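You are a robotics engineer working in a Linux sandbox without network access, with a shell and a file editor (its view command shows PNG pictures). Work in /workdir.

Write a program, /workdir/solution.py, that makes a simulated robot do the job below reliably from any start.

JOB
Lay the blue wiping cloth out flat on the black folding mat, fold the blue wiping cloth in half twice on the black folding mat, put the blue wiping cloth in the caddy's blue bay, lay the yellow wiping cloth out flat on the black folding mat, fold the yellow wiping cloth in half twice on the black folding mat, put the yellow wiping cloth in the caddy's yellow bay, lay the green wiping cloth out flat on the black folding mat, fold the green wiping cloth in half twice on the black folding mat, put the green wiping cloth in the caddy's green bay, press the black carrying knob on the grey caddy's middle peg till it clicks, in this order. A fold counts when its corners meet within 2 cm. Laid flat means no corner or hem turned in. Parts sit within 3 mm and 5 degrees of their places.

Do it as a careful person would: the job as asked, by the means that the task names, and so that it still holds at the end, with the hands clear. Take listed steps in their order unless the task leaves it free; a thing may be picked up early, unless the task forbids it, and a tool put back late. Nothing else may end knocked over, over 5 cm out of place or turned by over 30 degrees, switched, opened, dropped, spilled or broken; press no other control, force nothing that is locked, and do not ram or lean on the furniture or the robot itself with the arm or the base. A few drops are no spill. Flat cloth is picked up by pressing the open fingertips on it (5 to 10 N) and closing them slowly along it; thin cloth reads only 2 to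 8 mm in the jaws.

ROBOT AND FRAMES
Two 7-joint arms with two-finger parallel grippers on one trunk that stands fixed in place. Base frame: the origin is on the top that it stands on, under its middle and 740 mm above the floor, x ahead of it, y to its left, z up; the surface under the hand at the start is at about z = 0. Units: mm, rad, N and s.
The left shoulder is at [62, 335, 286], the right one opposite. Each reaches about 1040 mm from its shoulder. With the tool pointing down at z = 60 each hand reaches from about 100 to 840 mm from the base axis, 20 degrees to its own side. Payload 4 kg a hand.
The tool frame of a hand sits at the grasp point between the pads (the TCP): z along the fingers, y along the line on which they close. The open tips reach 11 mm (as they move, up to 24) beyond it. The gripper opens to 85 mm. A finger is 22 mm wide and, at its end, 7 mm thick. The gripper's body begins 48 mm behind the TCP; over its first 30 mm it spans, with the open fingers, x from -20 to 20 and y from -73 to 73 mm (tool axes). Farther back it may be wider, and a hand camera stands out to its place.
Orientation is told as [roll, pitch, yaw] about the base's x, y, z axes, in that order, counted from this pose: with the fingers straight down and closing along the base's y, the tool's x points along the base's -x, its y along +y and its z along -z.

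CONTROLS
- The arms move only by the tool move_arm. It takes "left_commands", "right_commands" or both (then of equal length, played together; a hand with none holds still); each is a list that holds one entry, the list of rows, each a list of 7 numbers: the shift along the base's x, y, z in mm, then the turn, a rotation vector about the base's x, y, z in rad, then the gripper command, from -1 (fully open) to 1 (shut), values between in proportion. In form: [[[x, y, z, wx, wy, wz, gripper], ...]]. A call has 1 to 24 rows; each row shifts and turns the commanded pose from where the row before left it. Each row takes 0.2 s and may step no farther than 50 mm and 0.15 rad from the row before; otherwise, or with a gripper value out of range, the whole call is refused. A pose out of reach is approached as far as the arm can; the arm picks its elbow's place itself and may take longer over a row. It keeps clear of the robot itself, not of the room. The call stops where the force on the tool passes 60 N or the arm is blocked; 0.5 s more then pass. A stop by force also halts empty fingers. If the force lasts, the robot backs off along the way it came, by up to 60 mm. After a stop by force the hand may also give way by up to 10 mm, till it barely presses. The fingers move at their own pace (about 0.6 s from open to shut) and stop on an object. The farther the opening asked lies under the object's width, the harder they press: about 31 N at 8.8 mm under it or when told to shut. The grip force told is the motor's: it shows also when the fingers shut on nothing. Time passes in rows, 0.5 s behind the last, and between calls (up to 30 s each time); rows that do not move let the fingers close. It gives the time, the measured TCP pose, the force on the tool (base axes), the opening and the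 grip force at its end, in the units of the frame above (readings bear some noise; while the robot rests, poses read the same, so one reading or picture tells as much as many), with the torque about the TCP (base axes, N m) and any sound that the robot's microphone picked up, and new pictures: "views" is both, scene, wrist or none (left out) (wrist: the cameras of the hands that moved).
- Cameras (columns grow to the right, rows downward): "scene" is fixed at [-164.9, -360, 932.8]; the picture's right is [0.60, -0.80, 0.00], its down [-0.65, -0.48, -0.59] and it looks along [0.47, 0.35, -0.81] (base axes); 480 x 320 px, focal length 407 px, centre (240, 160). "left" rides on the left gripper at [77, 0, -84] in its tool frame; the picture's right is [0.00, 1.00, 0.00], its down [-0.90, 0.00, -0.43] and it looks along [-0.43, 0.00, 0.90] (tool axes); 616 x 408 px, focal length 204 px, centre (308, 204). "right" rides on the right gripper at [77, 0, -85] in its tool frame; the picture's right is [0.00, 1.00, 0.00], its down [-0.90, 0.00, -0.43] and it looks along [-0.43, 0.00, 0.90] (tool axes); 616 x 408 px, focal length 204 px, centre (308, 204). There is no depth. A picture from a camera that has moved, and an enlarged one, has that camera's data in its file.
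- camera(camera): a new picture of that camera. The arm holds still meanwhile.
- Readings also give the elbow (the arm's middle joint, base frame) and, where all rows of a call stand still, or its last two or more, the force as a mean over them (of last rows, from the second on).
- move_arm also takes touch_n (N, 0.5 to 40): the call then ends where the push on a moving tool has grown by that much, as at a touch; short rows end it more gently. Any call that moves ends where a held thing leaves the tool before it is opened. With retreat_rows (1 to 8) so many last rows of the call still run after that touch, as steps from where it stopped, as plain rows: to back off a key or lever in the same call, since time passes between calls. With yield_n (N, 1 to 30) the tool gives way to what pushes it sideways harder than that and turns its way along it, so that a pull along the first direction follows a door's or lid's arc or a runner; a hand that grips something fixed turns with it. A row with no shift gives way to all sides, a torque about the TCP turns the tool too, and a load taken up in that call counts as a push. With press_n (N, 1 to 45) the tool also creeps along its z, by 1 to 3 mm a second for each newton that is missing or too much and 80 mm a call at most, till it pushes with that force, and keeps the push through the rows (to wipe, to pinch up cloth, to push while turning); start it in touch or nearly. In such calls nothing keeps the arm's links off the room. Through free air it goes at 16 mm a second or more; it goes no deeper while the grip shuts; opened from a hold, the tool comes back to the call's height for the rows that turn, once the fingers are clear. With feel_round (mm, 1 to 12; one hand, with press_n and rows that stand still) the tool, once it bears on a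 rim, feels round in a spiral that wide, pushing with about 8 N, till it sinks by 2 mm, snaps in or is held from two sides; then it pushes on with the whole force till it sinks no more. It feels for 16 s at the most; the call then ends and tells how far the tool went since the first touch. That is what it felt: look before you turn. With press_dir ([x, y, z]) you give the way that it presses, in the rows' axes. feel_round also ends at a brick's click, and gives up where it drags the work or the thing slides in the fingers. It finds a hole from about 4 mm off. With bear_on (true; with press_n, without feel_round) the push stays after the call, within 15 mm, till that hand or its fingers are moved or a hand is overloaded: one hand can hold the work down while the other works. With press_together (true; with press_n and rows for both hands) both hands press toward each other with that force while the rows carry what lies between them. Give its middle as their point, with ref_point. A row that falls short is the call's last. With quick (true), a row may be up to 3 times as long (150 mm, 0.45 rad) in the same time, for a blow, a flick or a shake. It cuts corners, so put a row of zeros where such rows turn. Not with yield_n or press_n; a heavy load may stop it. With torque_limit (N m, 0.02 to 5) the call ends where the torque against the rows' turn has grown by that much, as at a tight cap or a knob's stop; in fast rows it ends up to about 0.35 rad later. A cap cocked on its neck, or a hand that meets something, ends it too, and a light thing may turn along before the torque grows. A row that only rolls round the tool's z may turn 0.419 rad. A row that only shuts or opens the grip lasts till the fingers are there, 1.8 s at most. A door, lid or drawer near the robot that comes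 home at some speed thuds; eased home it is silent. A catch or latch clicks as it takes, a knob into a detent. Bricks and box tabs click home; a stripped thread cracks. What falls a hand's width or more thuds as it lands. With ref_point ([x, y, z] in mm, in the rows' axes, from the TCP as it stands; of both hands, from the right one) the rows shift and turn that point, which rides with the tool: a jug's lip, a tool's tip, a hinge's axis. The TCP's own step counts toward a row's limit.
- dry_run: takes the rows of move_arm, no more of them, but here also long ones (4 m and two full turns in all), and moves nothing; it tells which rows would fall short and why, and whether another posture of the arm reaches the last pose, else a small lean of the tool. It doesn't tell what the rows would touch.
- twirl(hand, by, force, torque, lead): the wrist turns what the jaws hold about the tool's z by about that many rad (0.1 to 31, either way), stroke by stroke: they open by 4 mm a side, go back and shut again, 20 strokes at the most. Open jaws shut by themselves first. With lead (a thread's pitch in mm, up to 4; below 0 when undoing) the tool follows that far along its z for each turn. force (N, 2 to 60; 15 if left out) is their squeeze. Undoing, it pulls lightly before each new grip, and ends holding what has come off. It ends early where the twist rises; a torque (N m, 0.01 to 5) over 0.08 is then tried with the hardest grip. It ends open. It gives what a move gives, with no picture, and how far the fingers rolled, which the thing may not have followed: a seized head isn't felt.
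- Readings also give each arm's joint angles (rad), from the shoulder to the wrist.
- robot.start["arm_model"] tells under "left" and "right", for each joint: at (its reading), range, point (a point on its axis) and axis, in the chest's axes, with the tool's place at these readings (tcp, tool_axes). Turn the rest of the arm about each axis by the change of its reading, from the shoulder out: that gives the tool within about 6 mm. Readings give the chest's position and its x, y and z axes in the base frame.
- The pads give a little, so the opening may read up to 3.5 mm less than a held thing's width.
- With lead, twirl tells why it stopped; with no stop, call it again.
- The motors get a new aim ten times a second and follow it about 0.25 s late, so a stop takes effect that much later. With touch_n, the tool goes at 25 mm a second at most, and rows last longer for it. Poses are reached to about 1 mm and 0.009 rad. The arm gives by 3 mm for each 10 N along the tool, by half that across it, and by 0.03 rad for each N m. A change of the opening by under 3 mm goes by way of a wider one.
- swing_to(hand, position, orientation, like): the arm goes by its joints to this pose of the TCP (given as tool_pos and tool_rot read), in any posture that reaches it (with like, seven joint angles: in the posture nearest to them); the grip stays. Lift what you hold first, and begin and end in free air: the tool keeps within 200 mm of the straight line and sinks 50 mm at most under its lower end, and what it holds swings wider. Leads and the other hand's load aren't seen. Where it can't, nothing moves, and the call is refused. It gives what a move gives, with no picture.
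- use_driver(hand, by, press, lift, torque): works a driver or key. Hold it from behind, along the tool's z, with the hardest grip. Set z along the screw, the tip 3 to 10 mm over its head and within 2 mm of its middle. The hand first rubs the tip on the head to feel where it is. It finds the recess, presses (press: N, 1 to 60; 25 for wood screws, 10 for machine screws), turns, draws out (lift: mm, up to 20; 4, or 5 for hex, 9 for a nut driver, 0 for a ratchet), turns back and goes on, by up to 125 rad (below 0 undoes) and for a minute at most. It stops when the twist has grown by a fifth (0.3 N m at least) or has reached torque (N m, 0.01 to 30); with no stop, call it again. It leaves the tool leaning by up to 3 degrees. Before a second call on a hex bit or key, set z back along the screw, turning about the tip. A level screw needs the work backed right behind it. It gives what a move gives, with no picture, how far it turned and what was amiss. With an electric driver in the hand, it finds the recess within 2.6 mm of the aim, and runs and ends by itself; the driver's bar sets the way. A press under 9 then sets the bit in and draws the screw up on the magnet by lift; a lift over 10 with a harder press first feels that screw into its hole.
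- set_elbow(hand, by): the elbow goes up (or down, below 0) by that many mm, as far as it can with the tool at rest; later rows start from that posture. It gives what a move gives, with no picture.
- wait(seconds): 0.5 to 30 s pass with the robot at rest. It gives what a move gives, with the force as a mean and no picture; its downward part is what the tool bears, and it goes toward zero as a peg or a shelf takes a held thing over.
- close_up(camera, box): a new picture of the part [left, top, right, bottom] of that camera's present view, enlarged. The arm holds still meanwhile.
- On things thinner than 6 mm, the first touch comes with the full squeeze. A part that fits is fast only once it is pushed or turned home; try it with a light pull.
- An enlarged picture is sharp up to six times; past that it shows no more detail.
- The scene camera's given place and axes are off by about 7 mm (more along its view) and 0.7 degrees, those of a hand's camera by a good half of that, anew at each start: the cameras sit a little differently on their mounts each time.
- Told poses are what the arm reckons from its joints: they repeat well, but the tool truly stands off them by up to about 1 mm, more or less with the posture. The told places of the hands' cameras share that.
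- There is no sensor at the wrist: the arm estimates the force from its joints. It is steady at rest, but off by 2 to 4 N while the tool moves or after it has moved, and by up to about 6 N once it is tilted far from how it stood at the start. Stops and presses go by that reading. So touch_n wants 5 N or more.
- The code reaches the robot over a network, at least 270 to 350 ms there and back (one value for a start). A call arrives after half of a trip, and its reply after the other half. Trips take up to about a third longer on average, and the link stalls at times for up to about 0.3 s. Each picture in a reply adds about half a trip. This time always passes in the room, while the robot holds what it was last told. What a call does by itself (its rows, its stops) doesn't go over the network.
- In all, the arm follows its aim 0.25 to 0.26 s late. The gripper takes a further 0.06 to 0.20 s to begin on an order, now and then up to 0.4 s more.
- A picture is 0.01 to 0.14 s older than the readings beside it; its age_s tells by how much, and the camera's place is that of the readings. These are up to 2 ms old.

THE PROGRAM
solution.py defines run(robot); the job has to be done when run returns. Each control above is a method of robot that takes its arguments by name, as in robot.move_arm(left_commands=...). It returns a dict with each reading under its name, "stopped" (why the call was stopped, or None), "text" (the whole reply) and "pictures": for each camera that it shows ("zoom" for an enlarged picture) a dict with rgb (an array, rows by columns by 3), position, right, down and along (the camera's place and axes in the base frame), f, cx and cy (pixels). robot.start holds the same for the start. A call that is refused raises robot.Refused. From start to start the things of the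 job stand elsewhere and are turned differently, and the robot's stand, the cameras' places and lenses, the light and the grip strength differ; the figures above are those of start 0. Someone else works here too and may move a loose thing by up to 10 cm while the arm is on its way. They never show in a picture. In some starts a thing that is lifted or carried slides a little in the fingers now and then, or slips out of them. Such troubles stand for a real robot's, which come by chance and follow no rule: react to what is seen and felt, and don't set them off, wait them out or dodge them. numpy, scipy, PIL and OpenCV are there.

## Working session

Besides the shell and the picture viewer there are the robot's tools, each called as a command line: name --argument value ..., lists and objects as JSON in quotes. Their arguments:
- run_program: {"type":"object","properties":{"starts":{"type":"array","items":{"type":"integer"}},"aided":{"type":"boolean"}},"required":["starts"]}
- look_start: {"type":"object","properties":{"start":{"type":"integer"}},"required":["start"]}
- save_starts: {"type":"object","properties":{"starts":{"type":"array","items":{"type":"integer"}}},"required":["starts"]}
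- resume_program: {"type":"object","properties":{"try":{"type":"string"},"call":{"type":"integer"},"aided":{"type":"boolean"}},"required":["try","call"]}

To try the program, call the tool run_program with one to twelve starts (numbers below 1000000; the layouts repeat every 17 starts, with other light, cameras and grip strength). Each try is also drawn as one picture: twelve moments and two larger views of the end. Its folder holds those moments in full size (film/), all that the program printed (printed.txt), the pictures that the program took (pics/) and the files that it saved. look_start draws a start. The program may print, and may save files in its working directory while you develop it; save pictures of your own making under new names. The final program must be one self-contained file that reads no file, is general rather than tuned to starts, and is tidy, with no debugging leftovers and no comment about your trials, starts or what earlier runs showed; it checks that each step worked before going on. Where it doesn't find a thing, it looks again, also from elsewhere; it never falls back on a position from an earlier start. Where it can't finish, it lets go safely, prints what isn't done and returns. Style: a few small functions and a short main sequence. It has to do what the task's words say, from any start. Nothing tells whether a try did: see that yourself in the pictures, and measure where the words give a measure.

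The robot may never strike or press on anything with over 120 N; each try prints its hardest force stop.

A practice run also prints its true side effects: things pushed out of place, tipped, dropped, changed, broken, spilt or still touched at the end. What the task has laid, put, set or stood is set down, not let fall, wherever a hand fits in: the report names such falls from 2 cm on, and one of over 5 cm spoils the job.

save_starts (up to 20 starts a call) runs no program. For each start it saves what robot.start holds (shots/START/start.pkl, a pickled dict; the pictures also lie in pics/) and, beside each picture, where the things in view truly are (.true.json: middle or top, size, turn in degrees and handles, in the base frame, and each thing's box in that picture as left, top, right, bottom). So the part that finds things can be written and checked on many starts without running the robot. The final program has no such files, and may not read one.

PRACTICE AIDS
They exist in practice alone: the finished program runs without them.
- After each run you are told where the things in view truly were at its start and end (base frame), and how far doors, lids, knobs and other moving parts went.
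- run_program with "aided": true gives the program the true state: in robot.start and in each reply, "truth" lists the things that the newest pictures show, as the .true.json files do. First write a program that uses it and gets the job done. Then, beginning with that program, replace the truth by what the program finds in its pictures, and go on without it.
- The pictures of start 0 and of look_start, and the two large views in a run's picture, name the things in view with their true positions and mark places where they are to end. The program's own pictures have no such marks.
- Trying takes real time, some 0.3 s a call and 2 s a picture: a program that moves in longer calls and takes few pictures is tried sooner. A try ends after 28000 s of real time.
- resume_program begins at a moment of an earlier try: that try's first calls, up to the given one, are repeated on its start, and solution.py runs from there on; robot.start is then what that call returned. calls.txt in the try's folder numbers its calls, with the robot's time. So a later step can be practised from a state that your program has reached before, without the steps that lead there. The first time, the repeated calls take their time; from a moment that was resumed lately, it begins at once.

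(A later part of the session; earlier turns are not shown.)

```bash
cd /workdir && ls && wc -l src/* dev/* && cat dev/build.sh dev/vars.py dev/proxy.py
```

```text
__pycache__
dev
pics
runs
shots
solution.py
src
start0
v
   182 src/a_hands.py
   197 src/b_see.py
   123 src/c_look.py
   298 src/d_cloth.py
   117 src/e_fold.py
    88 src/f_knob.py
   169 dev/base.py
     2 dev/build.sh
    12 dev/data.py
    23 dev/e1.py
    28 dev/e10.py
    33 dev/e11.py
    20 dev/e12.py
    37 dev/e13.py
    22 dev/e14.py
    30 dev/e15.py
    36 dev/e16.py
    22 dev/e17.py
    10 dev/e18.py
     3 dev/e19.py
    33 dev/e2.py
    12 dev/e20.py
    17 dev/e21.py
    24 dev/e22.py
    27 dev/e23.py
    13 dev/e24.py
     4 dev/e25.py
    44 dev/e3.py
    17 dev/e35.py
    15 dev/e36.py
    14 dev/e37.py
    25 dev/e38.py
    21 dev/e39.py
    19 dev/e4.py
    26 dev/e40.py
    28 dev/e41.py
    30 dev/e42.py
    33 dev/e43.py
    20 dev/e5.py
    24 dev/e6.py
    18 dev/e7.py
    50 dev/e8.py
    16 dev/e9.py
     2 dev/l2.sh
     2 dev/last.sh
    13 dev/lay.py
    10 dev/m.py
    10 dev/montage.py
    55 dev/proxy.py
    16 dev/res.py
     3 dev/show.sh
    18 dev/sum.py
    25 dev/t1.py
    19 dev/t2.py
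    24 dev/t3.py
    21 dev/t4.py
    24 dev/t5.py
    13 dev/t6.py
    20 dev/t7.py
     6 dev/txt.py
    10 dev/vars.py
    68 dev/vis.py
     2 dev/x.sh
  2343 total
#!/bin/bash
cd /workdir; cat src/[a-z]_*.py dev/vars.py $1 dev/proxy.py > solution.py; python3 -m py_compile solution.py && date

V = dict(colours=['blue', 'yellow', 'green'], rounds=45, tries=5, tmax=1500)
def _pick(*a): return a[_RNG.integers(len(a))]
def peek(hands):
    for h in HANDS: tag('peek' + h[0]); hands.picture(h, hands.measured(h)[:3] - [0, 0, 70], 60); tag('')
def vary_lay():
    if _ST['t'] > V['tmax']: raise TimeoutError
    V['tip'] = _pick(9, 13); V['endz'] = _pick(10, 18); V['shake'] = _pick(0, 1); V['low'] = _pick(25, 60)
def vary_fold():
    V['drag'] = _pick(20, 35); V['half'] = 46; V['bite'] = 14; V['z3'] = 10


# ---- dev logging
import pickle as _pk, time as _tm, re as _re, traceback as _tb
_LOG = open('log.txt', 'w'); _REC = []; _ST = dict(n=0, tag='', name='blue', truth={}, t=0)
def _f(v):
    if isinstance(v, (np.ndarray, list, tuple)) and len(v) and not isinstance(v[0], (str, dict)):
        try: return str(np.round(np.asarray(v, float), 2 if np.abs(v).max() < 8 else 0).tolist()).replace('.0,', ',').replace('.0]', ']').replace(' ', '')
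        except Exception: return str(v)
    return f'{v:.2f}' if isinstance(v, (float, np.floating)) else str(v)
def dbg(*a): print('  ', *map(_f, a), file=_LOG, flush=True)
def tag(t, name=None):
    _ST['tag'] = t
    if name: _ST['name'] = name
def true(name):
    return next((t for n, t in _ST['truth'].items() if n.startswith(name)), None)
def tr(label):
    t = true(_ST['name'])
    if t and 'own_corners' in t:
        c = np.array(t['own_corners']); sp = max(np.linalg.norm(a - b) for a in c[:, :2] for b in c[:, :2])
        dbg('TRUTH', _ST['name'], label, c, 'open', t['lies_open'], 'top', int(t['top_z']), 'spread', int(sp), 'c', t['centre'], 't', int(_ST['t']))
    elif t: dbg('TRUTH', label, {k: v for k, v in t.items() if k not in ('box', 'size', 'name')})
class _Proxy:
    def __init__(s, robot):
        s.r = robot; s.start = robot.start; s.Refused = robot.Refused; s.t0 = _tm.time()
        _ST['truth'].update({t['name']: t for t in robot.start.get('truth') or []})
    def __getattr__(s, name):
        def call(**kw):
            _ST['n'] += 1; n = _ST['n']
            try: r = getattr(s.r, name)(**kw)
            except s.r.Refused as e:
                print(f'#{n} {name} REFUSED', str(e)[:300], file=_LOG, flush=True); raise
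            _ST['truth'].update({t['name']: t for t in r.get('truth') or []}); _ST['t'] = r.get('t', _ST['t'])
            r2 = dict(r); r2['pictures'] = {}
            for c, pic in (r.get('pictures') or {}).items():
                cv2.imwrite(f"c{n:03d}_{_ST['tag']}.jpg", pic['rgb'][:, :, ::-1], [1, 95]); r2['pictures'][c] = {k: v for k, v in pic.items() if k != 'rgb'}
            _REC.append((n, _ST['tag'], r2))
            hs = [h for h in ('left', 'right') if h + '_commands' in kw or kw.get('hand') == h]
            line = f"#{n} [{_tm.time() - s.t0:.0f}] t={_ST['t']} {name[:5]} {_ST['tag']} " + ' '.join(
                f"{h[0]}={_f(r[h + '_tool_pos'])} y{r[h + '_tool_rot'][2]:.1f} F{_f([int(x) for x in r[h + '_contact_force']])} o={r[h + '_opening']}/{r[h + '_finger_force']} e{_f(r[h + '_elbow'][:2])}" for h in hs)
            print(line, file=_LOG)
            for l in r['text'].split('\n'):
                if l.strip() and not _re.match(r'(left|right)_|t:|chest|taken|.*joints allow|.*has an f|stops so far|hardest press|.*changed by as much', l): print('   TEXT', l[:260], file=_LOG)
            _LOG.flush()
            return r
        return call
_run = run
def run(robot):
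    global _RNG
    _RNG = np.random.default_rng(int(abs(sum(robot.start['left_tool_pos']) * 10 + sum(robot.start['right_tool_pos']) * 1000)))
    try: _run(_Proxy(robot))
    except TimeoutError: pass
    except Exception:
        dbg('EXC', _tb.format_exc()); print(_tb.format_exc()[-400:])
    finally: _pk.dump(_REC, open('log.pkl', 'wb'))
```

```bash
cd /workdir && cat src/a_hands.py src/b_see.py
```

```text
"""Lays out, folds and stows three wiping cloths, then presses the carrying knob onto the caddy."""
import itertools
import re

import cv2
import numpy as np
from scipy.ndimage import gaussian_filter1d
from scipy.spatial.transform import Rotation

HANDS = ("left", "right")
SIGN = {"left": 1, "right": -1}
SHOULDER = {hand: np.array([62.0, 335.0 * SIGN[hand], 286.0]) for hand in HANDS}
TIP = 24.0  # from the grasp point to the shut fingertips
WRIST = 334.0  # from the fingertips to the wrist joint
NEAREST = 256.0  # how near the wrist can come to its shoulder
LEFTMOST = 305.0  # a wrist farther left than this brings the elbow to the room's wall
CAMERA = np.array([-77.0, 0.0, 109.0])  # a hand's camera from its fingertips, at yaw 0
CAMERA_AXES = np.array([[0, 1, 0], [0.903, 0, 0.43], [0.43, 0, -0.903]])
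SIDE = 245.0  # of a cloth
WALL = 38.0  # height of the caddy's walls
HUES = {"blue": (195, 240), "yellow": (40, 70), "green": (105, 165)}
X, Y = np.eye(2)
QUARTER = np.pi / 2


class Failed(Exception):
    """A step could not be done."""


def length(vector):
    return np.linalg.norm(vector, axis=-1)


def unit(vector):
    return vector / max(length(vector), 1e-9)


def cross(a, b):
    return a[..., 0] * b[..., 1] - a[..., 1] * b[..., 0]


def across(vector):
    return np.array([-vector[1], vector[0]])


def bearing(vector):
    return np.arctan2(vector[1], vector[0])


def heading(angle):
    return np.array([np.cos(angle), np.sin(angle)])


# ---------------------------------------------------------------- moving
# A pose is [x, y, z of the fingertips, yaw, lean along x, lean along y, gap between the fingers].

def attitude(pose):
    return Rotation.from_rotvec([pose[5], -pose[4], 0]) * Rotation.from_euler("z", pose[3])


def behind(pose, distance):
    """The point on the tool's axis that far behind the fingertips."""
    return pose[:3] + attitude(pose).apply([0, 0, distance])


def within_reach(hand, pose):
    """The pose, leaning as far as it must to keep the wrist from the wall and the shoulder."""
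    pose = pose.copy()
    while behind(pose, WRIST)[1] > LEFTMOST:
        pose[5] += 0.005
    while length(behind(pose, WRIST) - SHOULDER[hand]) < NEAREST:
        pose[4:6] += 0.005 * unit(SHOULDER[hand][:2] - pose[:2])
    return pose


def wrist_turn(hand, place, yaw):
    """How far the wrist is from the start of its one full turn."""
    return SIGN[hand] * (yaw - bearing(place - SHOULDER[hand][:2])) % (2 * np.pi)


def wrist_yaw(hand, place, yaw):
    """The same yaw, counted within the wrist's one full turn."""
    return bearing(place - SHOULDER[hand][:2]) + SIGN[hand] * wrist_turn(hand, place, yaw)


class Hands:
    """Moves the hands through poses and takes pictures with their cameras."""

    def __init__(self, robot):
        self.robot, self.reading = robot, robot.start
        self.aim = {hand: np.array([0, 0, 0, 0, 0, 0, 85.0]) for hand in HANDS}
        self.aim = {hand: self.measured(hand) for hand in HANDS}
        self.camera_error = {hand: np.zeros(3) for hand in HANDS}

    def measured(self, hand):
        turn = Rotation.from_euler("xyz", self.reading[hand + "_tool_rot"])
        axis = turn.apply([0, 0, -1])
        lean = unit(axis[:2]) * np.arccos(min(1.0, -axis[2]))
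        yaw = (Rotation.from_rotvec([-lean[1], lean[0], 0]) * turn).as_rotvec()[2]
        yaw += 2 * np.pi * np.round((self.aim[hand][3] - yaw) / (2 * np.pi))
        return np.r_[self.reading[hand + "_tool_pos"] + TIP * axis, yaw, lean, self.aim[hand][6]]

    def place(self, hand):
        return self.aim[hand][:2].copy()

    def opening(self, hand):
        return self.reading[hand + "_opening"]

    def holding(self, which):
        return all(self.opening(hand) > 0.35 and self.reading[hand + "_finger_force"] > 0.45 for hand in which)

    def clicked(self):
        return bool(re.search(r"heard:.*(snap|click)", self.reading["text"]))

    def to(self, hand, place=None, z=None, yaw=None, lean=None, gap=None):
        """The hand's pose with some of its parts replaced."""
        pose = self.aim[hand].copy()
        for part, value in ((slice(0, 2), place), (2, z), (3, yaw), (slice(4, 6), lean), (6, gap)):
            if value is not None:
                pose[part] = value
        return pose

    def move(self, paths, step=45.0, least=1, **options):
        """Takes each hand through its list of poses, in rows of at most step mm."""
        fast = step > 50
        tracks = {hand: [self.measured(hand)] for hand in paths}
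        for goals in zip(*paths.values()):
            legs = np.array([goal - tracks[hand][-1] for hand, goal in zip(paths, goals)])
            turn = (abs(legs[:, 3]) + length(legs[:, 4:6])).max() / (0.3 if fast else 0.11)
            count = int(np.ceil(max(least, turn, length(legs[:, :3]).max() / step)))
            for hand, goal in zip(paths, goals):
                tracks[hand] += list(np.linspace(tracks[hand][-1], goal, count + 1)[1:])
        rows = {}
        for hand, track in tracks.items():
            track = track[:1] + [within_reach(hand, pose) for pose in track[1:]]
            rows[hand + "_commands"] = [
                np.r_[behind(b, TIP) - behind(a, TIP), (attitude(b) * attitude(a).inv()).as_rotvec(),
                      np.clip(1 - b[6] / 42.5, -1, 1)].tolist() for a, b in zip(track, track[1:])]
        for first in range(0, len(track) - 1, 24):
            part = {name: [every[first:first + 24]] for name, every in rows.items()}
            self.reading = self.robot.move_arm(**part, **options, **({"quick": True} if fast else {}))
            if self.reading["stopped"]:
                break
        arrived = True
        for hand in paths:
            self.aim[hand] = paths[hand][-1].copy()
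            reached = self.measured(hand)[:3]
            if "press_n" in options or self.reading["stopped"] or length(reached - self.aim[hand][:3]) > 12:
                self.aim[hand][:3], arrived = reached, False
        return arrived

    def swing(self, hand, place, z, yaw):
        """Goes there by the joints, with the elbow up."""
        like = [-SIGN[hand] * bearing(place - SHOULDER[hand][:2]), 0.4, 0, 1.6, 0, 1.2,
                np.pi - wrist_turn(hand, place, yaw)]
        goal = self.to(hand, place, z, wrist_yaw(hand, place, yaw), lean=0)
        pose = within_reach(hand, goal)
        self.reading = self.robot.swing_to(hand=hand, position=behind(pose, TIP).tolist(),
                                           orientation=attitude(pose).as_euler("xyz").tolist(),
                                           like=[float(angle) for angle in like])
        self.aim[hand] = goal

    def travel(self, hand, place, z, yaw, gap=None, lean=0):
        """Takes a hand there, by its joints if it has far to turn or its elbow has sunk."""
        yaw, joints = wrist_yaw(hand, place, yaw), self.reading[hand + "_joint angles"]
        roll = abs(np.pi - wrist_turn(hand, place, yaw) - joints[6])
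        if max(abs(yaw - self.aim[hand][3]), roll - 0.8) > 1.2 or abs(joints[4]) > 0.45 or abs(joints[2]) > 1.2:
            self.swing(hand, place, max(z, 150), yaw)
        goal = self.to(hand, place, z, yaw, lean, gap)
        if not np.allclose(goal, self.aim[hand]):
            self.move({hand: [goal]}, step=80)

    def picture(self, hand, point, radius):
        """An enlarged picture of what lies within radius of a point."""
        pose = self.measured(hand)
        square = point + radius * np.array([[1, 1, 0], [1, -1, 0], [-1, 1, 0], [-1, -1, 0]])
        rays = (attitude(pose).inv().apply(square - pose[:3]) - CAMERA) @ CAMERA_AXES.T
        pixels = np.clip((308, 204) + 204 * rays[:, :2] / np.maximum(rays[:, 2:], 1), 0, (616, 408))
        box = [int(edge) for edge in np.r_[pixels.min(0), pixels.max(0)]]
        picture = dict(self.robot.close_up(camera=hand, box=box)["pictures"]["zoom"])
        picture["position"] = picture["position"] - attitude(pose).apply(self.camera_error[hand])
        return picture


# ---------------------------------------------------------------- seeing

class Plan:
    """A picture redrawn on a level plane, one pixel to the millimetre."""

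    def __init__(self, picture, centre, half=260, z=4.0):
        self.picture, self.origin = picture, centre - half
        x, y = np.meshgrid(*(start + np.arange(2 * half) for start in self.origin))
        self.points = np.dstack([x, y])
        rays = np.dstack([x, y, np.full_like(x, z)]) - picture["position"]
        slopes = rays @ np.c_[picture["right"], picture["down"]] / np.maximum(rays @ picture["along"], 1)[..., None]
        pixels = (picture["f"] * slopes + (picture["cx"] - 0.5, picture["cy"] - 0.5)).astype(np.float32)
        above_fingers = slopes[..., 1] < 0.16
        self.seen = ((pixels >= 0) & (pixels <= picture["rgb"].shape[1::-1])).all(2) & above_fingers
        rgb = cv2.remap(np.float32(picture["rgb"]), pixels, None, cv2.INTER_LINEAR, borderMode=cv2.BORDER_REPLICATE)
        rgb = cv2.GaussianBlur(rgb, (0, 0), 0.6)
        greys = rgb[self.seen & (np.ptp(rgb, axis=2) < 0.3 * rgb.max(2))]
        cast = np.median(greys / greys.mean(1, keepdims=True), axis=0) if len(greys) else 1.0
        self.rgb = np.float32(rgb / cast)
        self.hue, self.saturation, self.value = cv2.split(cv2.cvtColor(self.rgb, cv2.COLOR_RGB2HSV))

    def coloured(self, colour):
        low, high = HUES[colour]
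        vivid = (self.saturation > 0.28) & (self.saturation * self.value > 14)
        return self.seen & vivid & (self.hue > low) & (self.hue < high)

    def outlines(self, mask, least):
        """The outlines of the patches of at least that area, largest first, anticlockwise in 1 mm steps."""
        mask = cv2.morphologyEx(np.uint8(mask), cv2.MORPH_CLOSE, np.ones((3, 3), np.uint8))
        mask = cv2.morphologyEx(mask, cv2.MORPH_OPEN, np.ones((3, 3), np.uint8))
        found = cv2.findContours(mask, cv2.RETR_EXTERNAL, cv2.CHAIN_APPROX_NONE)[0]
        rings = []
        for contour in sorted(found, key=cv2.contourArea, reverse=True):
            if cv2.contourArea(contour) > least:
                ring = gaussian_filter1d(contour[::-1, 0] + self.origin, 1.0, axis=0, mode="wrap")
                along = np.cumsum(length(ring - np.roll(ring, 1, 0)))
                rings.append(np.column_stack([np.interp(np.arange(along[-1]), along, part, period=along[-1])
                                              for part in ring.T]))
        return rings


class Box:
    """The smallest rectangle round some points; its first axis is the one nearest to x."""

    def __init__(self, points):
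        angle = np.radians((cv2.minAreaRect(np.float32(points))[2] + 45) % 90 - 45)
        self.angle, self.axes = angle, np.array([heading(angle), across(heading(angle))])
        local = points @ self.axes.T
        self.centre, self.size = (local.min(0) + local.max(0)) / 2 @ self.axes, np.ptp(local, axis=0)
        self.filled = area(points) / self.size.prod()

    def holds(self, points, margin=0.0):
        return (abs((points - self.centre) @ self.axes.T) < self.size / 2 + margin).all(-1)


def area(ring):
    return cv2.contourArea(np.float32(ring))


def find_mat(picture, centre):
    plan = Plan(picture, centre, z=2)
    dark = plan.seen & (plan.value < 0.55 * np.percentile(plan.value[plan.seen], 75)) & (plan.saturation < 0.3)
    dark = cv2.morphologyEx(np.uint8(dark), cv2.MORPH_OPEN, np.ones((9, 9), np.uint8))
    for ring in plan.outlines(dark, 25000):
        box = Box(cv2.convexHull(np.float32(ring))[:, 0])
        if SIDE + 20 < box.size.min() and box.size.max() < 420 and box.filled > 0.9:
            return box
    return None


def find_label(plan, colour):
    """The coloured square on the floor of a bay."""
    for ring in plan.outlines(plan.coloured(colour), 5000):
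        box = Box(cv2.convexHull(np.float32(ring))[:, 0])
        if 100 < box.size.min() and box.size.max() < 125 and box.filled > 0.9:
            return box
    return None


def find_disc(plan, radius, darker, allowed):
    """The middle of the best round edge; of a dark thing, only the side away from the camera shows."""
    light = cv2.GaussianBlur(np.log(plan.rgb.mean(2) + 10), (0, 0), 0.7)
    slope = np.dstack(np.gradient(light if darker else -light)[::-1])
    away = plan.points - plan.picture["position"][:2]
    total, count = 0.0, 0.0
    for way in map(heading, np.linspace(0, 2 * np.pi, 24, endpoint=False)):
        edge = (slope @ way) ** 3 / (length(slope) ** 3 + 0.012 ** 3) * plan.seen
        shows = (away @ way > -0.4 * length(away)) | (not darker)
        total += shows * cv2.warpAffine(edge, np.c_[np.eye(2), -radius * way], edge.shape)
        count += shows
    score = cv2.GaussianBlur(total / count, (0, 0), 0.8) * allowed
    dbg('disc', score.max())  #D
    if score.max() < 0.4:
        return None
    best = plan.points[np.unravel_index(score.argmax(), score.shape)]
    near = length(plan.points - best) < 3
    return np.average(plan.points[near], axis=0, weights=np.maximum(score[near], 0) ** 4)


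def find_knob(picture, centre, half):
    plan = Plan(picture, centre, half, z=51)
    small, large = (cv2.getStructuringElement(cv2.MORPH_ELLIPSE, (size, size)) for size in (23, 71))
    value = cv2.GaussianBlur(plan.value, (0, 0), 1.5)
    spot = cv2.morphologyEx(value, cv2.MORPH_CLOSE, large) / (cv2.dilate(value, small) + 1) * plan.seen
    spot *= cv2.blur(plan.saturation, (15, 15)) < 0.35
    dbg('spot', spot.max())  #D
    return find_disc(plan, 17.7, True, spot > max(1.2, spot.max() ** 0.6))


def find_peg(picture, centre, half):
    return find_disc(Plan(picture, centre, half, z=WALL), 11.6, False, True)


def fit_line(points):
    middle = points.mean(0)
    way = np.linalg.svd(points - middle, full_matrices=False)[2][0]
    way *= np.sign(way @ (points[-1] - points[0]))
    return middle, way, abs(cross(points - middle, way)).max()


def meeting_point(ring, index, offsets):
    """Where the outline's stretches on both sides of a point would meet, their directions, and how bent they are."""
    (p, u, bent_p), (q, v, bent_q) = (fit_line(ring.take(index + side * offsets, 0, mode="wrap")) for side in (1, -1))
    return p + u * cross(q - p, v) / max(cross(u, v), 0.1), u, v, max(bent_p, bent_q)


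class Corner:
    """A bend in a cloth's outline, and how much it looks like one of the cloth's own corners."""

    def __init__(self, cloth, index, turns):
        ring = cloth.ring
        meeting, u, v, bent = meeting_point(ring, index, np.arange(3, 21))
        blunt, angle = length(ring - meeting).min(), np.degrees(np.arccos(np.clip(u @ v, -1, 1)))
        self.index, self.point = index, meeting if blunt < 4 else ring[index]
        runs = [9 + np.argmax(np.r_[abs(turns.take(index + side * np.arange(9, 240), mode="wrap")) > 0.42, True])
                for side in (1, -1)]
        doubt = (min(abs(angle - 87) / 14, 2.0 if angle < 87 else 5.0) + max(blunt - 2, 0) / 3 + bent
                 + 8 * cloth.roughness(ring[index], 42) + 40 / (min(runs) + 20))
        self.trust = 1 / (1 + np.exp(doubt - 3))
        ideal, u, v, _ = meeting_point(ring, index, np.arange(45, 100))
        self.inward, near = unit(u + v), ring.take(index + np.arange(-60, 61), 0, mode="wrap")
        depths = (near - ideal) @ self.inward
        self.missing = depths.min()
        self.sharp = 68 < angle < 112 and blunt < 4 and self.missing < 11
        front = near[depths < self.missing + 7].mean(0)
        self.front = self.point if self.sharp else front - ((front - ideal) @ self.inward - self.missing) * self.inward
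        self.ideal = self.point if self.sharp else ideal
        self.feat = [angle, blunt, self.missing, length(ideal - self.point)]  #D


class Cloth:
    """A cloth as seen from above."""

    def __init__(self, plan, ring):
        self.ring, self.box, self.spread = ring, Box(ring), area(ring) / SIDE ** 2
        mask = cv2.fillPoly(np.zeros(plan.seen.shape, np.uint8), [np.int32(np.round(ring - plan.origin))], 1)
        self.centre = plan.points[mask > 0].mean(0)
        self.whole = plan.seen[cv2.dilate(mask, np.ones((5, 5))) > 0].all()
        weight, inner = np.float32(cv2.erode(mask, np.ones((3, 3)))), cv2.erode(mask, np.ones((7, 7))) > 0
        fine, coarse = (cv2.GaussianBlur(np.log(plan.rgb + 15) * weight[..., None], (0, 0), blur)[inner]
                        / cv2.GaussianBlur(weight, (0, 0), blur)[inner][:, None] for blur in (1.2, 4))
        self.creases = np.c_[plan.points[inner], abs(fine - coarse).max(1)]
        before, after = ring - np.roll(ring, 8, 0), np.roll(ring, -8, 0) - ring
        turns = np.arctan2(cross(before, after), (before * after).sum(1))
        self.corners = [Corner(self, i, turns) for i in np.flatnonzero(turns > 0.5)
                        if turns[i] >= turns.take(range(i - 9, i + 10), mode="wrap").max()]

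    def roughness(self, place, radius):
        near = self.creases[length(self.creases[:, :2] - place) < radius, 2]
        return np.percentile(np.r_[near, 1.0], 95)

    def dent(self, corners):
        """The deepest dent in the hems between these corners, as (depth, point, inward)."""
        dents = []
        for first, last in zip(corners, corners[1:] + corners[:1]):
            hem = np.roll(self.ring, -first.index, 0)[4:(last.index - first.index) % len(self.ring) - 3]
            inward = across(unit(last.point - first.point))
            for reach in (18, 30):
                depths = (hem[reach:-reach] - (hem[:-2 * reach] + hem[2 * reach:]) / 2) @ inward
                dents.append((depths.max(), hem[reach + depths.argmax()], inward))
        return max(dents, key=lambda dent: dent[0])

    def square(self):
        """The four corners, anticlockwise, if the cloth lies nearly open."""
        if self.spread < 0.72 or len(self.corners) < 4:
            return None
        best = max(itertools.combinations(self.corners, 4), key=lambda four: area([one.point for one in four]))
        points = np.array([corner.point for corner in best])
        sides = length(points - np.roll(points, 1, 0))
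        return list(best) if 180 < sides.min() and sides.max() < 256 and area(points) > 0.85 * area(self.ring) else None

    def grip(self, index):
        """Where to pinch the edge at this point of the outline, and which way the edge runs there."""
        middle, way, _ = fit_line(self.ring.take(range(index - 11, index + 12), 0, mode="wrap"))
        return middle + 18 * across(way), way
```

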